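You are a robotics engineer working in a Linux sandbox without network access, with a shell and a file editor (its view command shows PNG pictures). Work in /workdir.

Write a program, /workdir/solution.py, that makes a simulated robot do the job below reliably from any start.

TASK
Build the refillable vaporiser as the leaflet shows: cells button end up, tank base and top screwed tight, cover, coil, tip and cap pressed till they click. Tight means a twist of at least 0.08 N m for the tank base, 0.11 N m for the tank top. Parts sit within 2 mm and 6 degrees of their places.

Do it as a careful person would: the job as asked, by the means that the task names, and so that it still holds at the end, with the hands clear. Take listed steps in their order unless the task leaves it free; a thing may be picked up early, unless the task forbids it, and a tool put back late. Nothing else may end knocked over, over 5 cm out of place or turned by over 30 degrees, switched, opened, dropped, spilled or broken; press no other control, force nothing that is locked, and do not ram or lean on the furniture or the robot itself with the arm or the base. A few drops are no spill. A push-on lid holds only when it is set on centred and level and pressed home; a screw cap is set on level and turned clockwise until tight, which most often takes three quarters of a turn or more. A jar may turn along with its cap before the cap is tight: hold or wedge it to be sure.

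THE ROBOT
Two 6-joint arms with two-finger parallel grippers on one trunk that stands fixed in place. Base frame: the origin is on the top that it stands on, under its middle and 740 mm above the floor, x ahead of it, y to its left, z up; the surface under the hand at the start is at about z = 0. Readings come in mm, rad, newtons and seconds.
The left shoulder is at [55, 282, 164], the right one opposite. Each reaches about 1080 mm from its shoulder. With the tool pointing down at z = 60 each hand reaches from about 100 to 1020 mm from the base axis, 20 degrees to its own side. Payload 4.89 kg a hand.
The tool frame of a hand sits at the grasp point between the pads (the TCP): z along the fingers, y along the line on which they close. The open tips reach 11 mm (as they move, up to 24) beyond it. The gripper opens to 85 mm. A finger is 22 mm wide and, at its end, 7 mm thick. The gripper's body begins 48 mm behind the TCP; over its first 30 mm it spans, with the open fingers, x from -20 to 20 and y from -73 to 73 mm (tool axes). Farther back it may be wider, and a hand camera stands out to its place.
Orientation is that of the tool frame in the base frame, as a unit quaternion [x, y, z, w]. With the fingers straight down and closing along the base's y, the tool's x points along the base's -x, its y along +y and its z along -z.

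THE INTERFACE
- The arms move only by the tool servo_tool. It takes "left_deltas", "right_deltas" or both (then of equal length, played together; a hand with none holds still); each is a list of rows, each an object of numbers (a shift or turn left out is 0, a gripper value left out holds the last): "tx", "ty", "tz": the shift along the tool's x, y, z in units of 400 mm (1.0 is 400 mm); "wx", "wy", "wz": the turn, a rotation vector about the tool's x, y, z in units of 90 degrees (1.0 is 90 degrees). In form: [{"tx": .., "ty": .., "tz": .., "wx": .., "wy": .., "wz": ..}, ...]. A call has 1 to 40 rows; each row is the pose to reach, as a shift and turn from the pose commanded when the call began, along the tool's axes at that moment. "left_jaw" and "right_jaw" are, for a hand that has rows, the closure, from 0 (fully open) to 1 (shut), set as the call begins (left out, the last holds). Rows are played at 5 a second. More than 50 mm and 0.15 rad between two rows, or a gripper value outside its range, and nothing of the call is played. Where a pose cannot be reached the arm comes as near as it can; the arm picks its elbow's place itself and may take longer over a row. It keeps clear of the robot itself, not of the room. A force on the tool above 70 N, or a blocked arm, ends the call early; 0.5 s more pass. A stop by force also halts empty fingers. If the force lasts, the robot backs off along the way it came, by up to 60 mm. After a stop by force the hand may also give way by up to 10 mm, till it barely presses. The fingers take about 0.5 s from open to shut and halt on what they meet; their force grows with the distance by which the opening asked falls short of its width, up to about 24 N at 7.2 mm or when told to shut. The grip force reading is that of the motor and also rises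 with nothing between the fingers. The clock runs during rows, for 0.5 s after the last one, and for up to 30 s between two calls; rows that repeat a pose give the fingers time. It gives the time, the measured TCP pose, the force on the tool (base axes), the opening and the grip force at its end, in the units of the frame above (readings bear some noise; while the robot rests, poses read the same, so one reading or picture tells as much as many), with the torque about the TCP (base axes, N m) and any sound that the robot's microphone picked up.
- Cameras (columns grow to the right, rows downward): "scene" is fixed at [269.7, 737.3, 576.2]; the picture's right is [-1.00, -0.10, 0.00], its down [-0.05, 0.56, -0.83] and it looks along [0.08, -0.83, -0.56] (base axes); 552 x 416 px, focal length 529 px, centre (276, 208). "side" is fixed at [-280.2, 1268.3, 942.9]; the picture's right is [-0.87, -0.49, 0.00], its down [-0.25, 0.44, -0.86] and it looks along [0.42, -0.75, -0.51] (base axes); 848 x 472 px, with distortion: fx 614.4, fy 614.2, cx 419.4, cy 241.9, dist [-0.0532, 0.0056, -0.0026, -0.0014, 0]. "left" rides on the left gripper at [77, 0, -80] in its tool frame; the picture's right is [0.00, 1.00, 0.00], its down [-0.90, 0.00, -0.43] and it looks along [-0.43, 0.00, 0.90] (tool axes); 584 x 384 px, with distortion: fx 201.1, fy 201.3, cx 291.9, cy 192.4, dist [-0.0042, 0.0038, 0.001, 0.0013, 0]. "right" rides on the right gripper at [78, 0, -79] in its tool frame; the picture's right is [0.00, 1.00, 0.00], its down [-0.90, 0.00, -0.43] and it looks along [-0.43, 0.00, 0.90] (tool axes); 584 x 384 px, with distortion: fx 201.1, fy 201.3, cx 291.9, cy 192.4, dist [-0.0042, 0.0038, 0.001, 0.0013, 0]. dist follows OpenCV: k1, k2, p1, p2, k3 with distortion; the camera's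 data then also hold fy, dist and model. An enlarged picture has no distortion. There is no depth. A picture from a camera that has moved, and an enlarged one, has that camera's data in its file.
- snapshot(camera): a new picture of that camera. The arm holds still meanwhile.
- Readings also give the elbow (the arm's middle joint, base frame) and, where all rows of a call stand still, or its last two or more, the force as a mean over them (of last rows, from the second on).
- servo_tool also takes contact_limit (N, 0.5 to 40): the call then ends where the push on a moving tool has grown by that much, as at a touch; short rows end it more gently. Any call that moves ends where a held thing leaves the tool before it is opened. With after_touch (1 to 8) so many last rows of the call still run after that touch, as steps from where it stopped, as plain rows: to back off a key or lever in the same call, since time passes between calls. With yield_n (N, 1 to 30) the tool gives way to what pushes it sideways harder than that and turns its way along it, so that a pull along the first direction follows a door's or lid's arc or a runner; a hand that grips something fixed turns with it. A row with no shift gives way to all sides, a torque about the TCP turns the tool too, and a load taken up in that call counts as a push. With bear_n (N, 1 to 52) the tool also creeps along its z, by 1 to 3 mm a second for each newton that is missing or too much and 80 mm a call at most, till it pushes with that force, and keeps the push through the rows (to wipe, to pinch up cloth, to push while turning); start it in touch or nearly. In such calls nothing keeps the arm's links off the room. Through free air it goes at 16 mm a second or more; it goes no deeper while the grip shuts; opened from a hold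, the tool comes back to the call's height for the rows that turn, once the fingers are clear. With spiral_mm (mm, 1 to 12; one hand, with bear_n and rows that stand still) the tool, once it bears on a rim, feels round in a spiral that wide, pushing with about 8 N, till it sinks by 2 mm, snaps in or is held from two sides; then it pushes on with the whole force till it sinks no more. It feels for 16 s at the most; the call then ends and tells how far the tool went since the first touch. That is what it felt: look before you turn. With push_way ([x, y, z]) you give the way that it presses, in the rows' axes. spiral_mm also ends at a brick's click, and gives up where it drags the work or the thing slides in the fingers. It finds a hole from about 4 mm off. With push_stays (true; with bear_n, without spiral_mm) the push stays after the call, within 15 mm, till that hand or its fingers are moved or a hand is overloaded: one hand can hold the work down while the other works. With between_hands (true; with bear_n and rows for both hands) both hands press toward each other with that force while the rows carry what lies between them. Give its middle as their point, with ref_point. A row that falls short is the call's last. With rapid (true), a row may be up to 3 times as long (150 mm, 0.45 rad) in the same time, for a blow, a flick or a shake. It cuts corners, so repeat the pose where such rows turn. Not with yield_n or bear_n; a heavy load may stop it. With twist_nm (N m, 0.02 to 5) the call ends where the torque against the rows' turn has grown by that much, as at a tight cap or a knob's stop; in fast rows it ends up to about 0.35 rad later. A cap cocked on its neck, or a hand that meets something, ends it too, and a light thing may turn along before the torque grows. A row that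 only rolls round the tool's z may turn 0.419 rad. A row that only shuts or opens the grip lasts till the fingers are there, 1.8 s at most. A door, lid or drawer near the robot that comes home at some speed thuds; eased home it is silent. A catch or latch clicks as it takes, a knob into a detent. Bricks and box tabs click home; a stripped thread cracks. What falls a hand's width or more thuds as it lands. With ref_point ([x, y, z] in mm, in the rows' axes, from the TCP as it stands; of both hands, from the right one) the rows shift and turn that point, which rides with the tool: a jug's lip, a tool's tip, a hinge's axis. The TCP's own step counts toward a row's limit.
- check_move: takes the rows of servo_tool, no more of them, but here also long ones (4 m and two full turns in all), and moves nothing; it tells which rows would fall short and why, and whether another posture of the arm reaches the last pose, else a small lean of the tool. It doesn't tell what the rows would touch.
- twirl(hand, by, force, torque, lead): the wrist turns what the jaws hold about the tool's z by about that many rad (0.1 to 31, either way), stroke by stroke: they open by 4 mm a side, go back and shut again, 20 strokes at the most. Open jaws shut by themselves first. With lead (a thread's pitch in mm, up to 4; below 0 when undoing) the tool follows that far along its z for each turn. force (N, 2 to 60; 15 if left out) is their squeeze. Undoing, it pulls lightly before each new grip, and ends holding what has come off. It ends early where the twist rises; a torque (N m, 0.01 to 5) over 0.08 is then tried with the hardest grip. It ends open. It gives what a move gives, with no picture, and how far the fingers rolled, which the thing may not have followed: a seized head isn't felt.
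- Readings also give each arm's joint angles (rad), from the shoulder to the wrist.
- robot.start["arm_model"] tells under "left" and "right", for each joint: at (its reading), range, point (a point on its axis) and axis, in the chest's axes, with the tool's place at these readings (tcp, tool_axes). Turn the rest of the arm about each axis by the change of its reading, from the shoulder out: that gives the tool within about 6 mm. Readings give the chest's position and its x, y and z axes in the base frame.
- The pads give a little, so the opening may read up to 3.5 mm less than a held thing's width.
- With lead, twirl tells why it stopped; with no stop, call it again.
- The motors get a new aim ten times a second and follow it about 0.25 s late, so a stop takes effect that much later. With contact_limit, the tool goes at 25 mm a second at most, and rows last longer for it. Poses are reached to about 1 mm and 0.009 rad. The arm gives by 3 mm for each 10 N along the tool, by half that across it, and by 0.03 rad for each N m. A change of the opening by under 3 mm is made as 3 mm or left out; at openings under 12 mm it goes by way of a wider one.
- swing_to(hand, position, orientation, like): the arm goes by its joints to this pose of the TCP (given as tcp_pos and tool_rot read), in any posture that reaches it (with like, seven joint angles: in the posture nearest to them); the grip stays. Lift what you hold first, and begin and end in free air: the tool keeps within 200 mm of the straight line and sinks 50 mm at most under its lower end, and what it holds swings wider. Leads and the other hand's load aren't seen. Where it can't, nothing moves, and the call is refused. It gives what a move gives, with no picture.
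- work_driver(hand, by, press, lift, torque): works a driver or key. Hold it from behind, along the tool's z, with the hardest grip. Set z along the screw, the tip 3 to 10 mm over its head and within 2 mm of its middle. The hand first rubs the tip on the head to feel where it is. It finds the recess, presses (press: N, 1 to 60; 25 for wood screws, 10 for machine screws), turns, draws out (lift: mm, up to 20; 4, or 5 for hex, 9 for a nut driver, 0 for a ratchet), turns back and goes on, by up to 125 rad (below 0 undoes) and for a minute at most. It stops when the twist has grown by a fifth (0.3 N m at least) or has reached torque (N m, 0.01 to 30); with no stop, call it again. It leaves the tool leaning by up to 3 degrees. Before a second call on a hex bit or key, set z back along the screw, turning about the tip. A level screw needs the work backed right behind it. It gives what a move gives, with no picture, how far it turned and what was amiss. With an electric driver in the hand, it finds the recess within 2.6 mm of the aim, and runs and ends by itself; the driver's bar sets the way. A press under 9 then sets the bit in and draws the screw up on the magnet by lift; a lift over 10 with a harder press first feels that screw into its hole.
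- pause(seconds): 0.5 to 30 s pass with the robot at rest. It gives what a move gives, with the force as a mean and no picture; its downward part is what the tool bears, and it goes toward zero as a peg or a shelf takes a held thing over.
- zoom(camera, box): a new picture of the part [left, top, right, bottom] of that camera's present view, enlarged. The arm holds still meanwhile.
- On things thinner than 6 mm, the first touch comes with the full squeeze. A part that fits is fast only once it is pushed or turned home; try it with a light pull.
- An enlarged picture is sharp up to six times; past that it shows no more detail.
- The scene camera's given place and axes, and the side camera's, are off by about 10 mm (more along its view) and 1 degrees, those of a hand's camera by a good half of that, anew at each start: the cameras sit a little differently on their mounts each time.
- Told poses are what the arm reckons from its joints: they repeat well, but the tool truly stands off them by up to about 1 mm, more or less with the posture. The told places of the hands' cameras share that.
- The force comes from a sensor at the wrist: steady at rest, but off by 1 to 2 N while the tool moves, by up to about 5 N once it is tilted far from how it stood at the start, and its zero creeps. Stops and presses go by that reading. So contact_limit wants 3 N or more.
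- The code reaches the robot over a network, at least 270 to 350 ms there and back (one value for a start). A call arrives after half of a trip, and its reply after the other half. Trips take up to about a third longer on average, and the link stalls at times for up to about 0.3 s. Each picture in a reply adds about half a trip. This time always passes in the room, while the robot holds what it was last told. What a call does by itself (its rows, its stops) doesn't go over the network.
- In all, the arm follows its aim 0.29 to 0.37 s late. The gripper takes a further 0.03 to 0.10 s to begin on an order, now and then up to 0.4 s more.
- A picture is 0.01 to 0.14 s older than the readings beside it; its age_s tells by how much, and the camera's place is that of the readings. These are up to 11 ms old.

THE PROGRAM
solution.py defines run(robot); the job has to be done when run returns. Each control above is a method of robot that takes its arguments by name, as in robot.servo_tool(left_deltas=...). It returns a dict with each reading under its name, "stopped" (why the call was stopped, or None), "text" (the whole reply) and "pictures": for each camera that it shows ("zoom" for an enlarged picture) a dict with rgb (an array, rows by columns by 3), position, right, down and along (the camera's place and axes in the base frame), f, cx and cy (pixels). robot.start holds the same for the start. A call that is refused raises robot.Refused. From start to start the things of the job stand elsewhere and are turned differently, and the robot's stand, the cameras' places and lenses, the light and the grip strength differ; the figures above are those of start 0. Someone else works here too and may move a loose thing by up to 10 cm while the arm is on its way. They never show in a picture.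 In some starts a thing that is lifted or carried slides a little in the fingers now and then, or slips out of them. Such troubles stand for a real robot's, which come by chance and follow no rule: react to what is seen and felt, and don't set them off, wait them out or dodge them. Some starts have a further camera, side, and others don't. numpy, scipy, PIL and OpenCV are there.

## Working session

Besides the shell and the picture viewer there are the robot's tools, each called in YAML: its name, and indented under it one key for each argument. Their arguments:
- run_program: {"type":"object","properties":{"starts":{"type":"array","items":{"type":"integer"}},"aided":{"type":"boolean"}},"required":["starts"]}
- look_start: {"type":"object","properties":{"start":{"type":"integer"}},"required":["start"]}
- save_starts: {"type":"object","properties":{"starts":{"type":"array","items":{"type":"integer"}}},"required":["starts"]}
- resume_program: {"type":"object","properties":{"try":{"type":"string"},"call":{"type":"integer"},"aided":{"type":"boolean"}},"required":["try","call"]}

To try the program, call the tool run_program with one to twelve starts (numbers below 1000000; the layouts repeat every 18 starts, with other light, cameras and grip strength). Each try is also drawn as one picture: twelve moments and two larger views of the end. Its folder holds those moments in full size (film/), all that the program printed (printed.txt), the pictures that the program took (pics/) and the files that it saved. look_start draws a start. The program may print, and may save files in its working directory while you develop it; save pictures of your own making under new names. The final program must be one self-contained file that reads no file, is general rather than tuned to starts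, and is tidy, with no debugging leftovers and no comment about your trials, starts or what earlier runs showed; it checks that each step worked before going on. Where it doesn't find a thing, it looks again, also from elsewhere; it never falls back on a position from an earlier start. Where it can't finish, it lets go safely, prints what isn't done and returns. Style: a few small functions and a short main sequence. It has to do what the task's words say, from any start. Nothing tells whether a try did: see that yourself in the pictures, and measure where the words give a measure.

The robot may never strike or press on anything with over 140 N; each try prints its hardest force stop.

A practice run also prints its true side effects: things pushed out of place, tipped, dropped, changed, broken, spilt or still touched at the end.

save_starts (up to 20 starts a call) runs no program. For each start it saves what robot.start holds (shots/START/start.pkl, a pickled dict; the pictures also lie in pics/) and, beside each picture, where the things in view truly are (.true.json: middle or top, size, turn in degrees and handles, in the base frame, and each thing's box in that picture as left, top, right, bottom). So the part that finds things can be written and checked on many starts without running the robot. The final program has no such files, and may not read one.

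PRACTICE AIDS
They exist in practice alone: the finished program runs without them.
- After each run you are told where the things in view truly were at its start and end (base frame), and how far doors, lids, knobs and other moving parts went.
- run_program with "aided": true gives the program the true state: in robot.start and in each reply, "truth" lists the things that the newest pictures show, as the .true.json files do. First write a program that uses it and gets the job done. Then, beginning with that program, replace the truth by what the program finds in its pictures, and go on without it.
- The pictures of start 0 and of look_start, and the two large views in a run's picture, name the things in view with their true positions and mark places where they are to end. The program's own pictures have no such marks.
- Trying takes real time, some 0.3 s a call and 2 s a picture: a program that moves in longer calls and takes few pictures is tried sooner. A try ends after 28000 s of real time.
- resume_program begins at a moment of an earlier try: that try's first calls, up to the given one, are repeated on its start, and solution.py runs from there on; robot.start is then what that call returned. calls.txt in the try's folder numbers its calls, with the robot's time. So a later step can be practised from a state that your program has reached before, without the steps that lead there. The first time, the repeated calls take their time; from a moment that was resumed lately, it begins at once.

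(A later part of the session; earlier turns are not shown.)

```bash
cd /workdir; cat src/70_looking.py src/90_main.py
```

```text
# ------------------------------------------------------------- looking about

STATIONS = [(330, 370, -60, -10), (400, 240, -90, 0), (260, 150, -90, -20), (200, -10, 0, -20), (350, -210, 50, -20),
            (400, -220, -175, 0), (310, -70, -175, -20)]        # x, y, yaw and pitch of the tool over the bench
SEARCH_ORDER = ("body", "first cell", "second cell", "seal ring", "air ring", "dust cap", "coil", "drip tip", "cover",
                "tank top", "tank base", "tube")                # the most striking first


def survey(hand):
    """Pictures of the whole bench, each time from a little elsewhere."""
    chance, views = np.random.default_rng(hand.bench.surveys), []
    scatter = chance.uniform(-1, 1, (len(STATIONS), 4)) * (35, 35, 25, 0)
    for x, y, yaw, pitch in STATIONS + scatter * (hand.bench.surveys > 0):
        try:
            hand.travel(pose((x, y, 250), heading(yaw * DEG, pitch * DEG)), 85)
        except Setback:
            continue
        views += [hand.zoom(vec(*corner), .5) for corner in itertools.product((0, .5), repeat=2)]
    hand.bench.surveys += 1
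    if len(views) < 12:
        raise Setback("too little of the bench can be seen")
    return views


def tune_camera(hand, views, ring):
    """Calibrates the hand's camera on a ring, which it looks at from all round."""
    hand.bench.tint = table_tint(views)
    chart_room(hand.bench, views)
    spots = likely_spots(hand.bench, views, ring, ring.colour)[:4]
    if not len(spots):
        raise Setback(f"the {ring.name} is not to be seen")
    spot = max(spots, key=lambda spot: sum(identify([view], ring, [spot], 20)[0][1] for view in views))
    spot, chosen, close = carry(calibrate(hand, views, ring, spot)[0], ring.middle), [], []
    for pitch, slant, distance in ((0, 0, LOOKING_DISTANCE), (0, .5, LOOKING_DISTANCE), (0, 0, 320), (.35, .45, 230)):
        poses = [hand.viewpoint(spot, heading(yaw, pitch), distance, slant) for yaw in circle(18)]
        free = [T for T, gap in zip(poses, hand.room(poses, 85)) if gap > 15]
        chosen += free[len(chosen) // 3::len(free) // 3 + 1][:3]
    for T in sorted(chosen, key=lambda T: joints_for(T, hand.side)[5]):
        hand.travel(T)
        close.append(hand.picture(spot[None], 50))
    if calibrate(hand, views + close, ring, spot)[1] < 7:
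        raise Setback("the pictures don't agree on how the camera sits")
    hand.tuned = True
    return close


def locate(bench, views, part):
    """The pose, clear of the other parts, at which the views show a part best, or None."""
    signs = {"body": {"red": 3, "dark": 3}, "tube": {"glass": 10, "sheen": 6}}.get(part.name, {part.colour: 24})
    spots = np.vstack([likely_spots(bench, views, part, colour)[:count] for colour, count in signs.items()])
    for T, rating in identify(views, part, spots, 8 + part.size / 2):
        if rating > .06 and distance_to(bench.parts, carry(T, part.middle)) > 4:
            return T
    return None


def find_parts(hand):
    """Looks the whole bench over for the body and the loose parts, and charts everything else."""
    bench = hand.bench
    loose = sorted((part for part in bench.parts if not part.laid), key=lambda part: SEARCH_ORDER.index(part.name))
    bench.level = max(80, bench.parts[0].height + 10)
    views = survey(hand)
    close = [] if hand.tuned else tune_camera(hand, views, next(part for part in loose if part.colour == "orange"))
    chart_room(bench, views)
    for part in bench.parts:
        part.place = None
    for part in loose:
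        part.place = locate(bench, views, part)
    chart_clutter(bench, views + close)
    bench.level, bench.in_doubt, bench.parts[0].measured = 0, False, False


def measure(views, part, point):
    """The pose of a part that close views show near a point, or None."""
    found = [(0.015, None)]
    for T, rating in identify(views, part, [point], 13)[:8]:
        if rating > .05:
            free_turn = .1 * (not part.round or T[2, 2] ** 2 < .99)
            fitted, borne = fit(views, part, T, vec(3, 3, 1.5, 0, 0, free_turn))
            found.append((borne ** 2 * rating, shifted(fitted, (T - fitted)[2, 3] * Z)))
    return max(found, key=lambda pair: pair[0])[1]


def inspect(hand, part, yaw):
    """Measures from close by where a part is and how it rests."""
    hand.bench.rebuild([part])
    point, views = carry(part.place, part.middle), []
    for T in lookouts(hand, carry(part.place, part.middle * (1 + (part.height > 70))), yaw):
        hand.travel(T, LOOKING_OPENING)
        views.append(hand.picture(point[None], part.size + 14))
    part.place = measure(views, part, point)
    if part.place is None:
        part.mistaken.append(point)
        raise Setback(f"the {part.name} is not where it was seen")


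def still_there(hand, part):
    """Whether a new picture shows a part where it was measured: by its edges alone, or by a search round about."""
    view = hand.picture(part.outposts(part.place), 12)
    is_body = part is hand.bench.parts[0]
    T, borne = fit([view], part, part.place, vec(2, 2, 0, 0, 0, 0), view.camera)
    if borne < .42:
        T, rating = search([view], part, part.place, 8, by_colour=not is_body, axes=view.camera[:3, :2].T)
        if rating < (.35 if is_body else .05):
            return False
    return norm((T - part.place)[:3, 3]) < 3


def seen_off(hand, part, T):
    """How far from a pose a new picture shows a part's colours; endless where it doesn't show them."""
    view = hand.picture(part.outposts(T), 12)
    found, rating = search([view], part, T, 8, axes=view.camera[:3, :2].T)
    return norm((found - T)[:3, 3]) if rating > .1 else np.inf


def drift(hand, part, T):
    """By how much a new picture shows a standing part aside from a pose, or under it, where it clearly does."""
    view = hand.picture(part.outposts(T), 18)
    guesses = [T] + [search([view], part, shifted(T, z * Z), 13, by_colour=False)[0] for z in (-4, -2, 0)]
    found, borne = max((fit([view], part, guess, vec(1, 1, 1.5, 0, 0, 0), lowest=4) for guess in guesses),
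                       key=lambda pair: pair[1])
    shift = (found - T)[:3, 3] * (borne > .55)
    return vec(*shift[:2] * (norm(shift[:2]) > 2.5), min(shift[2] + 1, 0))


def sight_seat(hand, body, part):
    """Measures the body's top from over a part's seat. Returns the tool's pose at that seat."""
    seat = seat_pose(hand, body, part)
    top = carry(body.place, vec(*part.seat[:2], body.height))
    hand.travel(hand.viewpoint(top, seat[:3, :3], LOOKING_DISTANCE), None if hand.grasp else LOOKING_OPENING)
    view = hand.picture(carry(body.place, vec((-30, 0, 70), (STACK, 0, body.height))), 25)
    T = search([view], body, body.place, 5, .06, by_colour=False)[0]
    T, borne = fit([view], body, T, vec(3, 3, 0, 0, 0, .05), lowest=55)
    T, top_borne = fit([view], body, T, vec(2, 2, 0, 0, 0, .002), lowest=body.height - 22)
    if max(borne, top_borne) < .42:
        body.place = None
        raise Setback("the body is not where it was")
    seat, body.place = T @ inv(body.place) @ seat, T
    return seat


def sight_hold(hand, part, hold):
    """How a part near the given pose in the tool's frame seems to sit there. It can only have sunk and swung."""
    T, hinge, pivot = hand.tool @ hold, hand.tool[:3, 1], carry(inv(hold), (fingertip(hand.opening) - 6) * Z)
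    view = hand.picture(part.outposts(T), 10)
    poses = np.array([shifted(turned(T, swing * hinge, carry(T, pivot)), -drop * Z)
                      for drop in np.arange(-2, 10, .5) for swing in np.linspace(-.15, .15, 9)])
    sunk = poses[Sight(view, part, T).rate_edges(poses, 1).argmax()]
    frame = pose(axes=turn((yaw_of(hinge) - np.pi / 2) * Z))
    near, far = (fit([view], part, guess, vec(.1, 1, 1.5, 0, .02, 0), frame, pivot=pivot) for guess in (T, sunk))
    return inv(hand.tool) @ (far[0] if far[1] > 1.25 * near[1] else near[0])


# ------------------------------------------------------------- the sequence

def fetch(hand, part):
    """Takes a part. Returns whether it is held as it is built in; if not, it has been set down in a better way."""
    inspect(hand, part, yaw_of(-choose_grasp(hand, part, checked=False).tool[:3, 0]))
    grasp = choose_grasp(hand, part)
    take(hand, grasp)
    if not grasp.for_building:
        put_down(hand)
    return grasp.for_building


def make_room(hand):
    """Lifts both hands, and stretches the other arm upward."""
    for each in (hand, hand.other):
        each.line(shifted(each.tool, max(360 - each.tool[2, 3], 0) * Z))
    hand.bench.rebuild()
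    hand.bench.admit(np.vstack([hand.spheres(), hand.other.spheres()]))
    if hand.other.route(PARKED, 85) is None:
        hand.swing(ASIDE)
    hand.other.swing(PARKED)


def advance(hand, body, part):
    """Takes the next step toward having a part built in."""
    hand.bench.rebuild([body])
    if abs(hand.other.joints - PARKED).max() > .3:
        make_room(hand)
    elif hand.bench.in_doubt or body.place is None or part.place is None and not part.laid:
        find_parts(hand)
        part.laid |= part.brought and (part.place is None or bool(part.mistaken))
    elif not body.measured:
        inspect(hand, body, yaw_of(body.place[:3, 0]))
        body.measured = True
    elif part.laid:
        fasten(hand, body, part)
    elif not workable(hand, body.place, 0 if body.height > 77 else 4):
        body.measured = False
        fetch(hand, body)
    else:
        seat = sight_seat(hand, body, part)
        if fetch(hand, part):
            lay(hand, body, part, seat)
            fasten(hand, body, part)


def recover(hand, body):
    """Gets the hand empty and clear of the work. What has slipped out over its seat may lie there."""
    if (grasp := hand.grasp) is not None and (grasp.part.laid or not holding(hand, grasp.width)):
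        if grasp.for_building and body.place is not None:
            grasp.part.laid |= norm((hand.tool @ grasp.hold)[:2, 3] - carry(body.place, grasp.part.seat)[:2]) < 5
        let_go(hand)
    if hand.tool[2, 3] < 220 and joints_for(shifted(hand.tool, 40 * Z), hand.side) is not None:
        hand.rise(40)
    if hand.grasp is not None:
        put_down(hand)


def build_in(hand, body, part):
    """Works at a part till it is in and fast. Returns whether it is."""
    hand.wariness, troubled, last_setback = 0, False, None
    for _ in range(MOST_STEPS):
        try:
            if troubled:
                recover(hand, body)
            troubled = False
            advance(hand, body, part)
        except (Setback, hand.robot.Refused) as setback:
            print(f"Setback: {setback}")
            hand.bench.in_doubt |= str(setback) == last_setback
            troubled, last_setback = True, str(setback)
        if part not in hand.bench.parts:
            return True
    return False


def withdraw(hand, body):
    """Leaves the work; what the hand can't take anywhere else, it sets down on the spot."""
    try:
        recover(hand, body)
    except (Setback, hand.robot.Refused):
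        if hand.grasp is not None:
            hand.line(shifted(hand.tool, -hand.tool[2, 3] * Z), 4, contact_limit=4)
            let_go(hand)
            hand.rise(60)


def run(robot):
    body, *parts = make_kit()
    bench = Bench([body, *parts])
    hand, other = Hand(robot, "left", bench), Hand(robot, "right", bench)
    hand.other, other.other = other, hand
    for part in parts:
        if not build_in(hand, body, part):
            break
    withdraw(hand, body)
    left = [part.name for part in parts if part in bench.parts]
    print("Not done: " + ", ".join(left) if left else "The vaporiser is built.")
```

```bash
cd /workdir; cat src/80_skills.py
```

```text
# ------------------------------------------------------------------ handling

def holding(hand, width):
    return hand.grip_force > .45 and width - 7 < hand.opening < width + 2.5


def take(hand, grasp):
    part = grasp.part
    above = raised_over(grasp.tool, grasp.opening, part.top())
    hand.travel(above, grasp.opening)
    in_place = still_there(hand, part)
    if in_place:
        hand.line(grasp.tool, 6, contact_limit=5)
        in_place = still_there(hand, part)
    hold, part.place = inv(hand.tool) @ part.place, None
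    if not in_place:
        raise Setback(f"the {part.name} has moved")
    if norm((hold - grasp.hold)[:3, 3]) > (3 if grasp.for_building else 4.5):
        part.balked.append(grasp.tool)
        raise Setback(f"the fingers met something on their way to the {part.name}")
    seeming = sight_hold(hand, part, hold)
    hand.jaws(grasp.width - part.squeeze)
    if not holding(hand, grasp.width):
        hand.jaws(grasp.opening)
        part.balked.append(grasp.tool)
        raise Setback(f"the fingers missed the {part.name}")
    grasp.bias = inv(seeming) @ hold
    grasp.hold = shifted(hold, (grasp.hold - hold)[1, 3] * Y)
    hand.grasp = grasp
    hand.line(above, 10)
    if not holding(hand, grasp.width):
        raise Setback(f"the {part.name} has slipped out")


def check_hold(hand):
    """Takes up how the held part has slid in the fingers, and returns by how much."""
    grasp = hand.grasp
    if not holding(hand, grasp.width):
        raise Setback(f"the {grasp.part.name} has slipped out")
    if grasp.squashed:
        return 0
    hold = sight_hold(hand, grasp.part, grasp.hold @ inv(grasp.bias)) @ grasp.bias
    hold = shifted(hold, (grasp.hold - hold)[1, 3] * Y)
    slide = norm(grasp.part.outposts(hold) - grasp.part.outposts(grasp.hold), axis=1).max()
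    if slide > 1.2:
        grasp.hold = hold
    return slide


def let_go(hand):
    hand.jaws(hand.grasp.opening)
    hand.grasp = None


def put_down(hand):
    """Sets the held part on a free spot of the bench, or else back where it was."""
    grasp, part = hand.grasp, hand.grasp.part
    hand.bench.rebuild()
    hand.planning_since = time.process_time()
    for goal in itertools.chain(itertools.islice(landings(hand, grasp), 0, 9, 2), [grasp.landing]):
        if goal is not None and hand.route(joints_for(shifted(goal, 30 * Z), hand.side), hand.opening) is not None:
            break
    else:
        goal = grasp.tool
        part.balked.append(goal)
    hand.travel(shifted(goal, 30 * Z))
    check_hold(hand)
    goal = shifted(goal, -part.outposts(goal @ grasp.hold)[:, 2].min() * Z)
    if not hand.line(shifted(goal, 7 * Z), 4, contact_limit=4)["stopped"]:
        hand.line(shifted(goal, -6 * Z), 1, contact_limit=3)
    T = hand.tool @ grasp.hold
    part.place = part.resting(carry(T, part.middle), T[:3, :3])
    part.landings.append(T[:3, 3])
    let_go(hand)
    hand.line(raised_over(hand.tool, grasp.opening, part.top()), 10)


def slip_in(hand, part, goal, offsets):
    """Lowers the held part toward its seat, at one offset after the other till it enters."""
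    def excess():
        return hand.tool[2, 3] - goal[2, 3]
    for offset in offsets:
        aside = goal @ pose((*offset, 0))
        hand.line(shifted(aside, excess() * Z))
        if not hand.line(shifted(aside, -3.5 * Z), 2.5, contact_limit=4)["stopped"]:
            return False
        if excess() > 2:
            hand.servo([hand.aim] * 8, bear_n=6)
            hand.relax()
        if not holding(hand, part.width):
            return False
        if excess() < part.slack:
            return True
        hand.rise(3)
    return False


def lay(hand, body, part, seat):
    """Brings the held part onto its seat."""
    ring = [(np.cos(a), np.sin(a)) for a in circle(6)]
    headroom, part.brought = (body.height - part.seat[2] + 14) * Z, True
    for offsets in (vec((0, 0), *ring) * 1.1, vec((0, 0), *ring)[:, ::-1] * 2):
        hand.travel(shifted(seat, headroom))
        if not still_there(hand, body):
            body.measured = False
            raise Setback("the body has moved")
        if check_hold(hand) > 4:
            raise Setback(f"the {part.name} has slid in the fingers")
        hold = hand.grasp.hold
        axes = seat[:3, :3] @ turn(np.cross(Z, hold[:3, 2]))
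        goal, hand.clicked = pose(carry(body.place, part.seat) - axes @ hold[:3, 3], axes), False
        if hand.grasp.squashed:         # it gets round again, and drops, once it is let go
            hand.line(shifted(goal, headroom - 13 * Z), 4)
            let_go(hand)
        elif part.rim:                  # it would tip in the fingers at the rim, so it is let go there
            hand.line(shifted(goal, part.rim * Z), 3)
        if part.rim or slip_in(hand, part, goal, offsets):
            part.laid = True
            return
        hand.line(shifted(seat, headroom), 10)
        seat = sight_seat(hand, body, part)
    raise Setback(f"the {part.name} doesn't go onto its seat")


def crosswise(hand, body, part):
    """The tool's axes as they are and, for a ring, turned by as much of a right angle as there is room for."""
    hand.bench.rebuild([body, part])
    angle = np.clip(max(free_roll(hand, hand.tool), key=abs), -np.pi / 2, np.pi / 2)
    return [hand.aim[:3, :3] @ turn(by * Z) for by in (0, angle)[:1 + (part.tamp > 0)]]


def centre(hand, body, part, seat):
    """Nudges a ring that hangs over its seat to the middle, from four sides."""
    for axes in crosswise(hand, body, part):
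        hand.line(pose(seat[:3, 3] + 3 * Z, axes), 4, contact_limit=4)
        hand.jaws(part.width + .7)
        hand.jaws(part.width + 1.5 * LEEWAY)


def press(hand, part, home):
    """Presses down with the fingertips, till the part clicks if it is one that does. Returns whether it is home."""
    above = shifted(home, (part.slack + 8) * Z)
    hand.line(above, 15)
    part.laid = bool(hand.line(shifted(home, -4 * Z), 2, contact_limit=4)["stopped"])
    for force in ((12, 20, 30, 40, 50) if part.clicks else (10, 20) if part.rim else (9,)) * part.laid:
        hand.servo([hand.aim] * 8, bear_n=force)
        if hand.clicked:
            break
    hand.relax()
    is_home = part.laid and hand.tool[2, 3] - home[2, 3] < 2 and (hand.clicked or not part.clicks)
    hand.line(above, 15)
    return is_home


def tamp(hand, body, part):
    """Presses a part home. One that may hang aslant on a rim is pressed over that from two sides, and looked at."""
    home = carry(body.place, part.seat + ((part.rim or part.height) + fingertip(part.tamp)) * Z)
    hand.line(pose(home + (part.slack + 8) * Z, hand.aim[:3, :3]), 15)
    hand.jaws(part.tamp)
    needed, results = 1 + (part.rim > 0), []
    for aside, axes in itertools.product((0, 1.2, -1.2), crosswise(hand, body, part)):
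        results.append(press(hand, part, pose(home + aside * axes[:, 1], axes)))
        if (is_home := sum(results[-needed:]) == needed) or not part.laid:
            break
    hand.rise(25)
    if is_home and part.rim:
        miss = seen_off(hand, part, body.place @ pose(part.seat))
        is_home, part.laid = miss < 4.5, miss < np.inf
    if not is_home:
        raise Setback(f"the {part.name} is not {'home' if part.laid else 'on its seat'}")


def grip_again(hand, part):
    hand.jaws(part.width - part.squeeze)
    if not holding(hand, part.width):
        hand.jaws(part.width + LEEWAY)
        part.laid = False
        raise Setback(f"the {part.name} is not on its seat")


def ease_off(hand, part):
    """Opens the jaws round a screw part, and brings them where they grip it best: both may shift as the hold ends."""
    hand.relax()
    goal = hand.tool
    if hand.grasp is not None:
        goal = goal @ hand.grasp.hold @ pose(part.gripped_at(), hand.grasp.hold[:3, :3].T)
    hand.jaws(ROLLING_OPENING)
    hand.grasp = None
    goal = shifted(goal, drift(hand, part, pose(goal[:3, 3] - part.gripped_at())))
    goal = shifted(goal, max((part.seat + part.gripped_at())[2] - goal[2, 3], 0) * Z)
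    for _ in range(3):
        hand.line(goal)
        if abs(hand.tool - goal)[2, 3] < .8:
            break


def tighten(hand, part):
    """Turns on in small steps, bearing down so that the body stays. Returns whether the twist was reached."""
    hand.pause()
    idle = hand.torque[2]
    grip_again(hand, part)
    for step in range(12):
        hand.roll(.07, .1, bear_n=13 + step)
        if tight := hand.torque[2] - idle > part.twist:
            break
    ease_off(hand, part)
    return tight


def screw(hand, body, part):
    """Screws a part down, stroke by stroke, and tightens it."""
    hand.bench.rebuild([body, part])
    for _ in range(18):
        back, ahead = free_roll(hand, hand.tool)
        if hand.grasp is None:
            hand.roll(back, .4)
            ahead -= back
            grip_again(hand, part)
        firm = hand.roll(ahead, .2 if hand.grasp is None else .14, bear_n=9, twist_nm=.07)["stopped"]
        ease_off(hand, part)
        if firm:
            back, ahead = free_roll(hand, hand.tool)
            hand.roll(min(max(ahead - 1, back), 0), .4)
            if tighten(hand, part):
                body.place = shifted(body.place, (hand.tool[:3, 3] - carry(body.place, part.seat)) * (1, 1, 0))
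                return
    raise Setback(f"the {part.name} doesn't get tight")


def fasten(hand, body, part):
    """Makes a part fast that lies on its seat, and counts it to the body from then on."""
    if hand.grasp is None:
        seat = sight_seat(hand, body, part)
        opening = part.width + 1.5 * LEEWAY
        hand.travel(raised_over(seat, opening, part.seat[2] + part.height + part.slack), opening)
        if part.twist:
            hand.line(shifted(seat, 3 * Z), 4, contact_limit=4)
        elif part.tamp:
            centre(hand, body, part, seat)
    elif not part.twist:
        let_go(hand)
    if part.twist:
        body.measured = False
        screw(hand, body, part)
    tamp(hand, body, part)
    body.absorb(part)
    hand.bench.parts.remove(part)
```

```bash
cd /workdir; cat dev/tail.py dev/show.sh dev/sb.sh dev/chk.py; echo; python3 dev/chk.py 059; bash dev/sb.sh 059_start118 | head -40; bash dev/sb.sh 059_start122 | head -40; bash dev/sb.sh 059_start113
```

```text
# ======================= dev logging
import pickle, time, functools, traceback
np.set_printoptions(precision=2, suppress=True, linewidth=200)
LOG = open('log.txt', 'w'); META = []; KEPT = [0]; STATE = {}
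def log(*a): print(*a, file=LOG, flush=True)
_print = print
def print(*a, **k):
    _print(*a, **k)
    if 'file' not in k: log('PRINT', *a)
def keep(name, view, items=()):
    im = view.rgb[:, :, ::-1].copy()
    for pieces, T in items:
        for q in view.trace(pieces, inv(view.camera) @ T)[1]:
            x, y = np.round(q).astype(int)
            if 0 <= x < im.shape[1] and 0 <= y < im.shape[0]: im[y, x] = (255, 0, 255)
    cv2.imwrite(f'k{KEPT[0]:03d}_{name}_{view.n}.jpg'.replace(' ', '_'), im, [1, 90]); KEPT[0] += 1
    return KEPT[0] - 1
def extra(reply):
    return ' | '.join(l for l in reply['text'].split('\n') if not re.match(r'^(t:|left_|right_|chest|head pan|(left|right) joints allow|truth)', l))
class Logged:
    def __init__(s, robot): s.r = robot; s.start = robot.start; s.Refused = robot.Refused; s.n = 0; s.truth = {}; s.h = 'left'; s.note(robot.start)
    def note(s, r):
        for t in r.get('truth') or []: s.truth.setdefault(t['name'], []).append((s.n, t))
    def __getattr__(s, name):
        def call(**k):
            try: r = getattr(s.r, name)(**k)
            except s.Refused as e: log('   REFUSED', name, e); raise
            s.n += 1; s.note(r)
            if name in ('zoom', 'snapshot'): return r
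            if name == 'check_move': log(f'   #{s.n} check_move', r['text'][:150].replace('\n', ' ')); return r
            h = k.get('hand') or ('left' if 'left_deltas' in k else 'right' if 'right_deltas' in k else s.h); s.h = h
            opts = ' '.join(f"{a.split('_')[-1] if a.endswith('jaw') else a.split('_')[0]}={85 * (1 - b) if a.endswith('jaw') else b:.3g}" for a, b in k.items() if not a.endswith('deltas') and not isinstance(b, str))
            f = lambda v: ' '.join(f'{x:g}' for x in v)
            log(f"   #{s.n} t{r['t']:.0f} {h[0]}{len(k.get(h + '_deltas', []))} {opts} p {f(r[h + '_tcp_pos'])} F {f(r[h + '_contact_force'])} Tz {r[h + '_torque'][2]} w {r[h + '_gripper_width']} {r[h + '_gripper_force']} {re.sub(r'[(].*?[)]: |the force on the tool |; the commanded pose[^|]*', '', extra(r).replace("hand out of reach, approached as far as the arm can", "SHORT"))[:130]}")
            return r
        return call
_vi = View.__init__
def _view_init(s, picture, hand):
    _vi(s, picture, hand); s.n = hand.robot.n
    META.append(dict(n=s.n, f=s.focal, cx=s.centre[0] + .5, cy=s.centre[1] + .5, tool=s.tool, opening=s.opening, joints=hand.joints, other=hand.other.joints))
View.__init__ = _view_init
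def brief(T): return 'None' if T is None else f"{T[:3, 3].round(1)} yaw {np.degrees(yaw_of(T[:3, 0])):.1f} z{T[:3, 2].round(3).tolist()}"
TN = {'body': 'vaporiser body', 'first cell': 'battery cell', 'second cell': 'battery cell', 'cover': 'cell cover', 'coil': 'heating coil', 'tube': 'tank tube'}
def versus(part, T):
    seen = STATE['robot'].truth.get(TN.get(part.name, part.name))
    if not seen or T is None: return ''
    c = carry(T, part.middle if part.name != 'body' else 38 * Z); n = seen[-1][0]
    t = min((t for m, t in seen if m == n), key=lambda t: norm(vec(*t['centre']) - c))
    return f"(vs truth@{n} {(c - t['centre']).round(1)} tilt {t.get('tilt')} yaw {t.get('yaw')})"
def wrap(name, after=None):
    f = globals()[name]
    @functools.wraps(f)
    def g(*a, **k):
        STATE['in'] = STATE.get('in', []) + [name]; t0 = time.process_time()
        if after is None: log(name.upper(), *[x.name for x in a if isinstance(x, Part)], f'cpu {t0:.0f}')
        try: r = f(*a, **k)
        finally: STATE['in'] = STATE['in'][:-1]
        if after: after(r, *a, **k)
        return r
    globals()[name] = g
def _identify(r, views, part, spots, reach):
    if STATE['in'][-1] in ('measure', 'find_parts'): log(f'  identify {part.name} {r[0][1]:.2f}', brief(r[0][0]), versus(part, r[0][0])); META.append(dict(identify=STATE['in'][-1], part=part.name, built=len(part.pieces), views=[v.n for v in views], spots=spots, result=r[0], truth=STATE['robot'].truth.get(TN.get(part.name, part.name), [])[-2:]))
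def _fit(r, views, part, guess, leeway, *a, **k):
    where = STATE['in'][-1]
    if where == 'measure': STATE.setdefault('fits', []).append(r)
    elif where != 'calibrate':
        ks = [keep(where + '_' + part.name, v, [(part.pieces, r[0])]) for v in views]
        d = r[0] @ pose(part.middle) - guess @ pose(part.middle)
        if where == 'sight_hold': d = inv(views[0].tool) @ d
        log(f'  fit k{ks} {where} {part.name} borne {r[1]:.2f} moved {d[:3, 3].round(2)} {np.degrees(norm(rotation_vector(r[0][:3, :3] @ guess[:3, :3].T))):.1f}deg ->', brief(r[0]), versus(part, r[0]))
        META.append(dict(fit=where, part=part.name, built=len(part.pieces), views=[v.n for v in views], guess=guess, result=r[0], borne=r[1], mount=views[0].hand.mount))
def _measure(T, views, part, point):
    fits = STATE.pop('fits', []); ks = [keep('inspect_' + part.name, v, [(part.pieces, T)] * (T is not None)) for v in views]
    log(f'  measure k{ks} {part.name}', ' '.join(f'{np.degrees(np.arccos(np.clip(S[2, 2], -1, 1))):.0f}:{b:.2f}' for S, b in fits), brief(T), versus(part, T))
wrap('measure', _measure); wrap('identify', _identify); wrap('fit', _fit)
wrap('search', lambda r, views, part, *a, **k: STATE['in'][-1] != 'identify' and log(f"  search {STATE['in'][-1]} {part.name} {r[1]:.2f} off {(r[0] - a[0])[:3, 3].round(1)} n {views[0].n}"))
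wrap('calibrate', lambda r, hand, *a: log('  calibrate', brief(r[0]), r[1], 'mount', hand.mount[:3, 3]))
wrap('check_hold', lambda r, hand: log(f'  slide {r:.1f}'))
wrap('choose_grasp', lambda g, *a, **k: log(f'  grasp building={g.for_building} pitch {np.degrees(np.arcsin(-g.tool[2, 0])):.0f}>{g.pitch / DEG:.0f} w {g.width:.1f} at {g.tool[:3, 3].round(1)} yaw {np.degrees(yaw_of(g.tool[:3, 1])) - 90:.0f}'))
for name in DEV_WRAPPED: wrap(name)
_run = run
def run(robot):
    STATE['robot'] = robot = Logged(robot)
    try: _run(robot)
    except Exception: log(traceback.format_exc()); raise
    finally: pickle.dump(META, open('meta.pkl', 'wb')); log('END cpu', time.process_time())
#!/bin/bash
# dev/show.sh RUN FROM TO : condensed log between call numbers
awk -v a=$2 -v b=$3 '{ if (match($0,/^   #[0-9]+/)) n=substr($1,2)+0; if (n>=a && n<=b) print }' /workdir/runs/$1/log.txt | grep -v -E '^(SIGHT_HOLD|CHECK_HOLD|SIGHT_SEAT|FASTEN|LAY)|^STILL' | sed -E 's/\(left hand\).*asked.*//; s/ cpu [0-9]+//; s/ z\[0.0, 0.0, 1.0\]//; s/ +/ /g; s/stopped in row [0-9]+ \(left hand\)://; s/ Tz -?0.0[0-4]?( |$)/ /' | cut -c1-170
#!/bin/bash
# setbacks with call numbers
awk '{ if (match($0,/^   #[0-9]+/)) n=substr($1,2)+0; if ($0 ~ /PRINT|REFUSED|thud|crack|out of reach|left the tool/) print n": "substr($0,1,150) }' /workdir/runs/$1/log.txt | sed -E 's/ +/ /g'
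import sys,re,glob
for d in sorted(sum((glob.glob(f'/workdir/runs/{a}*') for a in sys.argv[1:]),[])):
    L=open(d+'/log.txt').read().split('\n'); out=[]; mode=None
    for i,l in enumerate(L):
        if l.startswith('TIGHTEN'):
            tz=[]; idle=None
            for m in L[i+1:]:
                if not m.startswith('   #'): break
                t=float(re.search(r'Tz (\S+)',m).group(1))
                if 'seconds' in m: idle=t
                elif 'bear=' in m: tz.append(t-idle)
                elif tz: break
            out.append(f"{l.split()[2]}:{len(tz)}:"+','.join(f'{x*100:.0f}' for x in tz[-4:]))
        if 'heard' in l and 'snap' in l: out.append('snap'+(re.search(r'bear=(\d+)',l).group(1) if 'bear=' in l else '?'))
        elif 'heard' in l: out.append(re.search(r'heard: (\w+)',l).group(1))
        if 'search seen_off' in l: out.append('seal '+l.split('ring ')[1].split(' n')[0].replace(' off',''))
    print(d.split('/')[-1],re.sub(r' +',' ',' '.join(out)))

059_start112 snap30 base:2:14,16 snap20 seal 0.22 [ 1.1 -1.6 0.4] top:3:14,15,18 snap20 snap30
059_start113 snap30 base:5:12,9,13,21 snap20 seal 0.20 [0.9 0. 0.4] top:2:4,19 snap20 snap20
059_start116 snap20 base:6:14,14,14,20 snap30 seal 0.20 [ 2.4 -1.6 1.4] top:3:13,17,18 snap30 snap20
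059_start118 snap20 base:4:4,9,13,17 snap20 seal 0.23 [ 0.9 -2.5 1.2]
059_start120 snap20 base:5:2,13,10,31 snap30 seal 0.28 [-0.2 -0.1 0.1] top:4:4,4,16,22 snap30 snap20
059_start122 snap12 base:2:12,21 snap30
059_start128 snap30 base:5:7,11,8,18 snap30 seal 0.24 [-0.2 -1.4 0.6] top:4:10,9,13,23 snap30 snap20
059_start133 snap20 base:5:7,5,11,24 snap20 seal 0.26 [ 0.4 -0.6 0.3] top:6:13,11,13,23 snap30 snap20
481: #481 t943 l18 p 206.1 62.9 196.2 F 1.1 1.3 0.3 Tz 0.0 w 22.0 0.0 stopped in row 5 the held thing left the tool
481: PRINT Setback: the left arm fell short: stopped in row 5 (left hand): the held thing left the tool; the commanded pose is now the measured one
521: PRINT Setback: there is no way to take the body
529: PRINT Setback: too little of the bench can be seen
539: PRINT Setback: too little of the bench can be seen
549: PRINT Setback: too little of the bench can be seen
559: PRINT Setback: too little of the bench can be seen
569: PRINT Setback: too little of the bench can be seen
579: PRINT Setback: too little of the bench can be seen
589: PRINT Setback: too little of the bench can be seen
599: PRINT Setback: too little of the bench can be seen
609: PRINT Setback: too little of the bench can be seen
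619: PRINT Setback: too little of the bench can be seen
629: PRINT Setback: too little of the bench can be seen
639: PRINT Setback: too little of the bench can be seen
649: PRINT Setback: too little of the bench can be seen
659: PRINT Setback: too little of the bench can be seen
669: PRINT Setback: too little of the bench can be seen
679: PRINT Setback: too little of the bench can be seen
689: PRINT Setback: too little of the bench can be seen
699: PRINT Setback: too little of the bench can be seen
709: PRINT Setback: too little of the bench can be seen
719: PRINT Setback: too little of the bench can be seen
729: PRINT Setback: too little of the bench can be seen
739: PRINT Setback: too little of the bench can be seen
749: PRINT Setback: too little of the bench can be seen
759: PRINT Setback: too little of the bench can be seen
769: PRINT Setback: too little of the bench can be seen
779: PRINT Setback: too little of the bench can be seen
779: PRINT Not done: tank top, drip tip, dust cap
256: #256 t557 l21 p 239.7 -126.3 173.4 F 0.6 -0.4 -0.1 Tz -0.02 w 22.0 0.1 stopped in row 5 the held thing left the tool
256: PRINT Setback: the left arm fell short: stopped in row 5 (left hand): the held thing left the tool; the commanded pose is now the measured one
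309: PRINT Setback: the fingers met something on their way to the air ring
361: PRINT Setback: the fingers met something on their way to the air ring
413: PRINT Setback: the fingers met something on their way to the air ring
552: PRINT Setback: the seal ring is not where it was seen
599: PRINT Setback: the seal ring is not where it was seen
1507: PRINT Not done: seal ring, tube, tank top, drip tip, dust cap
153: PRINT Setback: the left arm finds no free way
154: PRINT Setback: the left arm finds no free way
421: PRINT Setback: the seal ring has slipped out
456: PRINT Setback: the seal ring has slipped out
523: #523 t1262 l2 p 401.2 193.8 125.8 F 0.3 0.4 0 Tz -0.04 w 17.3 0.1 stopped in row 2 the held thing left the tool
761: PRINT The vaporiser is built.
```

```bash
cd /workdir; cat src/40_vision.py src/45_chart.py
```

```text
# ------------------------------------------------------------------ pictures

LENS_LEAN = 25.5 * DEG
LOOKING_DISTANCE, LOOKING_OPENING = 215, 45
NOMINAL_MOUNT = pose((77, 0, -80), turn(-LENS_LEAN * Y) @ turn(np.pi / 2 * Z))
HUES = {"red": (-34, 16), "orange": (-4, 9), "yellow": (18, 11), "green": (125, 28)}     # degrees: middle, half width


def ramp(value, nothing, all_of_it):
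    return np.clip((value - nothing) / (all_of_it - nothing), 0, 1)


def sample(image, pixels):
    flat = np.resize(pixels.astype(np.float32).reshape(-1, 2), (pixels.size // 2048 + 1, 1024, 2))
    values = cv2.remap(image, flat, None, cv2.INTER_LINEAR, borderMode=cv2.BORDER_REPLICATE)
    return values.reshape(-1, *image.shape[2:])[:pixels.size // 2].reshape(*pixels.shape[:-1], *image.shape[2:])


def tints(rgb):
    """How warm, how green and how light each pixel is. The first two don't change with the exposure."""
    red, green, blue = np.moveaxis(np.log(cv2.GaussianBlur(np.float32(rgb), (0, 0), 0.8) + 10), -1, 0)
    return red - blue, green - (red + blue) / 2, (red + green + blue) / 3


def glass_maps(warm, green, light, table, table_tint, pixels_per_mm):
    """Glass shows where it faces up: a rim as a light ridge, a flank as a sheen that is lighter and paler than the table."""
    def over_table(values):
        return cv2.GaussianBlur(values, (0, 0), blur) - cv2.blur(table * values, wide) / (cv2.blur(table, wide) + 1e-3)
    blur = max(0.8, 0.5 * pixels_per_mm)
    wide, narrow, glint, fringe = ((int(mm * pixels_per_mm) | 1,) * 2 for mm in (60, 7, 3, 5))
    ridge = cv2.morphologyEx(cv2.GaussianBlur(light, (0, 0), blur), cv2.MORPH_TOPHAT, np.ones(narrow))
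    bluish = np.uint8((warm / table_tint[0] > .4) & (abs(green - table_tint[1]) < .13))
    bluish = cv2.erode(cv2.morphologyEx(bluish, cv2.MORPH_CLOSE, np.ones(glint)), np.ones(glint))
    return {"glass": ramp(ridge, .025, .08) * (cv2.erode(table, np.ones(fringe)) > .3),
            "sheen": ramp(over_table(light), .04, .12) * ramp(over_table(warm), 0, .04) * bluish}


def colour_maps(rgb, table_tint, pixels_per_mm):
    """For each colour's name, how clearly each pixel shows it, from 0 to 1."""
    warm, green, light = tints(rgb)
    hue, vivid = np.arctan2(green, warm) / DEG, ramp(np.hypot(warm, green), .15, .3)
    maps = {name: vivid * ramp(abs(hue - middle), half + 3, half - 3) for name, (middle, half) in HUES.items()}
    table = ramp(warm / table_tint[0], .5, .7) * ramp(abs(green - table_tint[1]), .16, .1) * ramp(light, 3.4, 3.7)
    grey = np.clip(1 - table - sum(maps.values()), 0, 1)
    lighter = light - np.percentile(light[table >= min(table.max(), .9)], 70)
    dark = np.maximum(grey * ramp(lighter, .3, .1), ramp(lighter, -.6, -.9) * (1 - maps["green"]) * (1 - maps["red"]))
    maps.update(glass_maps(warm, green, light, table, table_tint, pixels_per_mm), table=table, grey=grey, dark=dark)
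    return {name: np.uint8(255 * values) for name, values in maps.items()}


class View:
    """A picture from a hand's camera, with the robot as it stood at that time."""

    def __init__(self, picture, hand):
        self.rgb, self.focal = np.asarray(picture["rgb"]), picture["f"]
        self.centre = vec(picture["cx"], picture["cy"]) - 0.5
        self.hand, self.tool, self.opening, self.grasp = hand, hand.tool, hand.opening, hand.grasp
        self.screens = np.vstack([hand.spheres(), hand.other.spheres(), STAND])
        self.size = vec(*self.rgb.shape[1::-1])

    @property
    def camera(self):
        return self.tool @ self.hand.mount

    @cached_property
    def maps(self):
        return colour_maps(self.rgb, self.hand.bench.tint, self.focal / max(self.camera[2, 3], 200))

    @cached_property
    def unscreened(self):
        """A coarse mask of the pixels in which the robot doesn't show."""
        grid = np.moveaxis(np.mgrid[0:self.size[1]:4, 0:self.size[0]:4][::-1], 0, -1)
        rays = unit(np.dstack([(grid - self.centre) / self.focal, np.ones(grid.shape[:2])]))
        middles, radii = carry(inv(self.camera), self.screens[:, :3]), self.screens[:, 3] + 3
        outside = norm(middles, axis=1) > radii + 5
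        limits = np.sqrt(norm(middles[outside], axis=1) ** 2 - radii[outside] ** 2)
        return np.float32([(row @ middles[outside].T < limits).all(-1) for row in rays])

    def screen(self, spheres=np.zeros((0, 4))):
        """Adds spheres through which it doesn't see, and has the mask drawn anew."""
        self.screens = np.vstack([self.screens, spheres])
        vars(self).pop("unscreened", None)

    def pixels(self, in_camera):
        return self.centre + self.focal * in_camera[..., :2] / np.maximum(in_camera[..., 2:], 1)

    def project(self, points):
        return self.pixels(carry(inv(self.camera), points))

    def shows(self, pixels):
        return ((pixels > 1) & (pixels < self.size - 2)).all(-1)

    def shows_freely(self, pixels):
        return self.shows(pixels) & (sample(self.unscreened, pixels / 4) > .9)

    def share(self, colour, pixels):
        return sample(self.maps[colour], pixels) / np.float32(255)

    @lru_cache(12)
    def blurred(self, blur):
        return cv2.GaussianBlur(np.sqrt(self.rgb + np.float32(8)) * 20, (0, 0), blur)

    def colours(self, pixels, blur):
        return sample(self.blurred(blur), pixels)

    def trace(self, pieces, in_camera):
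        """The visible edge points of a shape, their pixels and their normals in the picture."""
        in_tool = self.hand.mount @ in_camera
        screens = [(block, in_tool) for block in finger_blocks(self.opening)]
        if self.grasp is not None and self.grasp.part.pieces is not pieces:
            screens += [(piece, inv(self.grasp.hold) @ in_tool) for piece in self.grasp.part.pieces]
        points, ways = outline(pieces, inv(in_camera)[:3, 3], screens)
        pixels = self.pixels(carry(in_camera, points))
        normals = unit(self.pixels(carry(in_camera, points + 0.1 * ways)) - pixels)[:, ::-1] * (1, -1)
        return points, pixels, normals

    def nearest_edges(self, pixels, normals, reach):
        """How far along each normal the nearest clear edge lies, and how clear it is (0 to 1)."""
        steps = np.arange(-reach - 1, reach + 1.1, 0.5)
        rays = pixels[:, None] + normals[:, None] * steps[:, None]
        profile = sum(self.colours(rays + k * normals[:, None, ::-1] * (1, -1), 1.0) for k in (-1.5, 0, 1.5)) / 3
        slope = norm(profile[:, 2:] - profile[:, :-2], axis=2)
        before, at, after, steps = slope[:, :-2], slope[:, 1:-1], slope[:, 2:], steps[2:-2]
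        clear = ((at >= before) & (at > after)) * at ** 2 / (at ** 2 + 9)
        best = np.arange(len(at)), np.argmax(clear * at ** 0.25 * np.exp(-(steps / reach) ** 2), 1)
        finer = 0.25 * (after - before)[best] / np.maximum((2 * at - before - after)[best], 1e-6)
        return steps[best[1]] + np.clip(finer, -.25, .25), clear[best] * self.shows(pixels)


# ------------------------------------------------------------ fitting shapes

class Sight:
    """How a part at about a given pose should show in a view. It rates stacks of poses near that one, from 0 to 1."""

    def __init__(self, view, part, T):
        self.view, self.part, self.in_camera = view, part, inv(view.camera) @ T
        self.colour = "sheen" if part.colour == "glass" and T[2, 2] < .9 else part.colour

    @cached_property
    def edges(self):
        points, _, normals = self.view.trace(self.part.pieces, self.in_camera)
        return thinned(points, 120), thinned(normals, 120)

    @cached_property
    def looks(self):
        return self.part.looks(inv(self.in_camera)[:3, 3], self.colour)

    def pixels(self, points, poses):
        poses = inv(self.view.camera) @ poses
        return self.view.pixels(points @ poses[:, :3, :3].transpose(0, 2, 1) + poses[:, None, :3, 3])

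    def rate_edges(self, poses, grain):
        points, normals = self.edges
        if len(points) < 10:
            return np.zeros(len(poses))
        pixels = self.pixels(points, poses)
        blur = max(1.0, round(0.5 * grain * self.view.focal / norm(self.in_camera[:3, 3])))
        across, along = (norm(self.view.colours(pixels + way, blur) - self.view.colours(pixels - way, blur), axis=-1)
                         for way in (blur * normals, blur * normals[:, ::-1] * (1, -1)))
        return (np.maximum(across - along, 0) / (across + 6) * self.view.shows(pixels)).mean(1)

    def rate_colours(self, poses):
        def share(colour, points):
            return self.view.share(colour, self.pixels(points, poses)).mean(1)
        groups, beside = self.looks
        if not groups or not len(beside):
            return np.zeros(len(poses))
        logs = [np.log(share(colour, points) + .02) for colour, _, points in groups]
        within = np.exp(np.average(logs, 0, [weight for _, weight, _ in groups]))
        return within * (1 - share(self.colour, beside))


def around(T, pivot, reach, count, turns=(0,), axes=(X, Y)):
    """A stack of poses near T: shifted within reach along two axes, and turned about the third."""
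    steps = np.linspace(-reach, reach, count)
    shifts = np.zeros((count * count, 4, 4))
    shifts[:, :3, 3] = vec(*itertools.product(steps, steps)) @ vec(*axes)
    return np.vstack([turned(T, angle * np.cross(*axes), carry(T, pivot)) + shifts for angle in turns])


def search(views, part, T, reach, turning=0.0, by_colour=True, axes=(X, Y)):
    """The pose near T, in the plane of two axes, at which the part's edges and colours fit best, and its rating."""
    sights = [Sight(view, part, T) for view in views]
    while reach > 0.4:
        poses = around(T, part.middle, reach, 7, np.unique(np.linspace(-turning, turning, 5)), axes)
        ratings = np.mean([sight.rate_edges(poses, reach / 3) * (sight.rate_colours(poses) if by_colour else 1)
                           for sight in sights], 0)
        T, reach, turning = poses[ratings.argmax()], reach / 2.5, turning / 2.5
    return T, ratings.max()


def nudged(T, change, pivot=np.zeros(3)):
    """T after a shift and a turn (three numbers each, in the outer axes) about one of its own points."""
    return shifted(turned(T, change[3:6], carry(T, pivot)), change[:3])


def fit(views, part, guess, leeway, frame=np.eye(4), lowest=-1, pivot=None):
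    """Lays the part's edges, from a height upward, on those of the pictures, within a leeway along the frame's axes.
    Returns its pose, and the share of its edges that the pictures bear out."""
    def placed(x):
        return frame @ nudged(inv(frame) @ guess, x * leeway, part.middle if pivot is None else pivot)

    def misfit(x):
        rows, T = [x], placed(x)
        for view, points, edges, normals, clear in matches:
            miss = ((view.project(carry(T, points)) - edges) * normals).sum(1)
            rows.append(clear * miss / np.sqrt((1 + abs(miss)) * len(miss) / 150))
        return np.concatenate(rows)
    x = np.zeros(6)
    for reach in (6, 4, 2.5, 2):
        matches, borne = [], [[0]]
        for view in views:
            traced = view.trace(part.pieces, inv(view.camera) @ placed(x))
            points, pixels, normals = (rows[traced[0][:, 2] > lowest] for rows in traced)
            if len(points) > 10:
                offsets, clear = view.nearest_edges(pixels, normals, reach)
                matches.append((view, points, pixels + normals * offsets[:, None], normals, clear))
                borne.append(clear * (abs(offsets) < 1.3))
        x = least_squares(misfit, x, max_nfev=8).x
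    return placed(x), np.concatenate(borne).mean()


def views_of(views, point, radius):
    """The views that show a ball round the point most nearly."""
    rim = point + radius * np.vstack([np.eye(3), -np.eye(3)])
    whole = [view for view in views if view.shows_freely(view.project(rim)).sum() >= 5]
    return sorted(whole, key=lambda view: norm(view.camera[:3, 3] - point))[:4]


def identify(views, part, spots, reach):
    """The ways in which the part may rest near one of the spots, with their ratings, best first."""
    guesses = []
    for spot in spots:
        chosen = views_of(views, vec(*spot[:2], part.height / 2), part.size / 2)
        for T in part.rests(spot) if chosen else ():
            poses = around(T, part.middle, reach, int(np.clip(reach * 12 / part.size, 7, 17)) | 1)
            ratings = np.mean([Sight(view, part, T).rate_colours(poses) for view in chosen], 0)
            guesses.append((ratings.max() * len(chosen) / (len(chosen) + .7), poses[ratings.argmax()], chosen))
    guesses.sort(key=lambda guess: -guess[0])
    found, tried, axis = [], [], 2 if part.round else 0
    for first, T, chosen in guesses:
        alike = any(norm((T - S)[:2, 3]) < part.size / 2 and abs(T - S)[2].max() < .01 and T[:3, axis] @ S[:3, axis] > .9
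                    for S in tried)
        if first > guesses[0][0] / 2.5 and not alike and len(tried) < 40:
            tried.append(T)
            upright = abs(T[2, 2]) > .99 and part.round
            T, rating = search(chosen, part, T, 3 + part.size / 12, 0 if upright else min(.3, 10 / part.size))
            doubts = sum(norm(T[:2, 3] - spot[:2]) < 20 for spot in part.mistaken) + 0.4 * (T[2, 2] < .99)
            found.append((T, rating * 0.6 ** doubts * len(chosen) / (len(chosen) + .7)))
    return sorted(found, key=lambda pair: -pair[1]) or [(None, 0.0)]


def calibrate(hand, views, part, spot):
    """Finds how the camera sits on the hand, from where the views see the middle of a part that stands near the spot.
    Returns the part's pose and the number of views that agree on it."""
    def misfit(x, height):
        hand.mount = nudged(NOMINAL_MOUNT, x[:6] * vec(5, 5, 6, .01, .01, .01))
        misses = np.ravel([(view.project(x[6:]) - pixel) / view.focal * 1e5 / norm(view.camera[:3, 3] - x[6:])
                           for view, pixel in seen])
        return np.r_[x[:6], misses / np.sqrt(1 + misses ** 2 / 8), (x[8] - height[0]) / height[1]]
    seen = []
    for view in views:
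        T, rating = identify([view], part, [spot], 20)[0]
        if rating > .1:
            T = fit([view], part, T, vec(3, 3, 10, 0, 0, 0), view.camera)[0]
            seen.append((view, view.project(carry(T, part.middle))))
    x = least_squares(misfit, np.r_[np.zeros(6), spot[:2], 10], args=[(10, 30)]).x
    T = min(part.rests(x[6:]), key=lambda T: abs(carry(T, part.middle)[2] - x[8]))
    result = least_squares(misfit, x, args=[(carry(T, part.middle)[2], .3)])
    misses = misfit(result.x, (0, 1))[6:-1].reshape(-1, 2)
    for view in views:
        view.screen()
    return shifted(T, (result.x[6:] - x[6:]) * (1, 1, 0)), (norm(misses, axis=1) < 1.6).sum()


# ------------------------------------------------------- charting the bench

def grid(step):
    """Points of the bench top, by x and y."""
    x, y = np.mgrid[-120:800:step, -760:640:step].astype(np.float32)
    return np.dstack([x, y, 0 * x])


def gather(views, colour, points):
    """For each view, how clearly it shows the colour at each point; NaN where it doesn't show the point."""
    shown = np.full((len(views), *points.shape[:-1]), np.nan, np.float32)
    for view, values in zip(views, shown):
        pixels = view.project(points)
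        free = view.shows_freely(pixels)
        values[free] = view.share(colour, pixels[free])
    return shown


def table_tint(views):
    points = grid(10)[18:48, 45:105]
    pixels = [(view, (seen := view.project(points))[view.shows_freely(seen)]) for view in views]
    return np.median(np.vstack([sample(np.dstack(tints(view.rgb)[:2]), at) for view, at in pixels]), 0)


def table_behind(views, points):
    """How clearly any view sees the table through each point; NaN where none shows the point."""
    return np.fmax.reduce(gather(views, "table", points))


def chart_room(bench, views):
    """Finds the bench's edges and the leaflets that lean on it."""
    top = grid(4)
    seen = table_behind(views, top)
    table = ndimage.binary_opening(seen > .5, np.ones((7, 7)))
    bench.front_edge = top[table.sum(1) > .6 * np.isfinite(seen).sum(1), 0, 0].min() + 8
    bench.back_wall = top[table.sum(1) > 10, 0, 0].max() - 12
    bench.right_wall = top[0, table.sum(0) > 10, 1].min() + 12
    bench.unseen = 150, top[0, np.isfinite(seen[85:140]).mean(0) > .7, 1].max()
    holes = sum(table_behind(views, top + z * vec(BOARD_SLOPE, 0, 1)) > .5 for z in (15, 40, 70, 100, 140, 180))
    board = (table_behind(views, top + 2 * Z) < .5) & (holes < 2) & (top[..., 0] > 300)
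    board = ndimage.binary_opening(board, np.ones((3, 5)))
    board = ndimage.binary_propagation(ndimage.binary_opening(board, np.ones((3, 45))), mask=board)
    edge = np.where(board, top[..., 0] - 3, 2000).min(0)
    edge[edge > ndimage.minimum_filter1d(edge, 41) + 40] = 2000       # shade beside a leaflet
    bench.rows, bench.board_edge = top[0, :, 1], ndimage.minimum_filter1d(edge, 7)


def distance_to(parts, points):
    """How far each point lies from the parts, seen from above."""
    shadows = [carry(part.place, np.vstack([part.skin, part.middle]))[:, :2] for part in parts if part.place is not None]
    return cKDTree(np.vstack(shadows + [vec(0, 0)])).query(points[..., :2], distance_upper_bound=200)[0]


def chart_clutter(bench, views):
    """Finds what else stands on the bench, layer by layer: space is free where a view sees the table through it."""
    for view, part in itertools.product(views, bench.parts):
        if part.place is not None:
            view.screen(np.insert(part.outposts(part.place), 3, part.size / 6, axis=1))
    top, clutter, stems = grid(4), [], False
    taken = (table_behind(views, top + 2 * Z) < .5) & bench.holds(top)
    from_robot = np.min([norm(top - foot * (1, 1, 0), axis=2) for foot in (0 * X, SHOULDER, SHOULDER * (1, -1, 1))], 0)
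    posted = [part for part in bench.parts if part.post and part.place is not None and part.place[2, 3] > 5]
    allowed = (ndimage.binary_dilation(taken, iterations=3) & (from_robot > 115)
               & (distance_to(bench.parts, top) > 9) & (distance_to(posted, top) > 17))
    taken = ndimage.binary_opening(taken & allowed, np.ones((2, 2)))
    for height in (2, 8, 14, 20, 28, 38, *range(50, TALLEST, 10)):
        if height < 135:        # what gets this high may end in a pin that is too thin to be seen
            solid = allowed.copy()
            solid[allowed] = np.nan_to_num(table_behind(views, top[allowed] + height * Z), nan=height < 25) < .5
            heads = stems & ndimage.binary_opening(solid, np.hypot(*np.mgrid[-2:3, -2:3]) < 2.5)
            taken = heads | solid & ndimage.binary_dilation(taken)
        if height == 70:        # and what gets this high may be a thin stem that bears a head
            stems = ndimage.binary_dilation(taken, iterations=3)
        clutter.append(top[taken] + height * Z)
    bench.clutter = np.vstack(clutter)


def likely_spots(bench, views, part, colour):
    """The places where the views agree on a patch of a colour of the part that no other part accounts for."""
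    points = grid(3)
    spread = min(part.size / 2.2, 12) / 3
    score = np.zeros(points.shape[:2], np.float32)
    heights = (8, 30) if part.size > 30 else (8, part.post + 3 if part.post else part.height)
    for height in {"glass": [part.height], "sheen": [16]}.get(colour, heights):
        shown = gather(views, colour, points + height * Z)
        mean = np.nansum(shown, 0) / (np.isfinite(shown).sum(0) + .5)
        score = np.maximum(score, ndimage.gaussian_filter(mean, spread) - ndimage.gaussian_filter(mean, 2.5 * spread))
    peaks = (score == ndimage.maximum_filter(score, 7)) & (score > 0.01) & bench.holds(points) & (points[..., 1] < 470)
    spots = points[peaks][np.argsort(-score[peaks])]
    return spots[distance_to([other for other in bench.parts if other is not part], spots) > 8]
```

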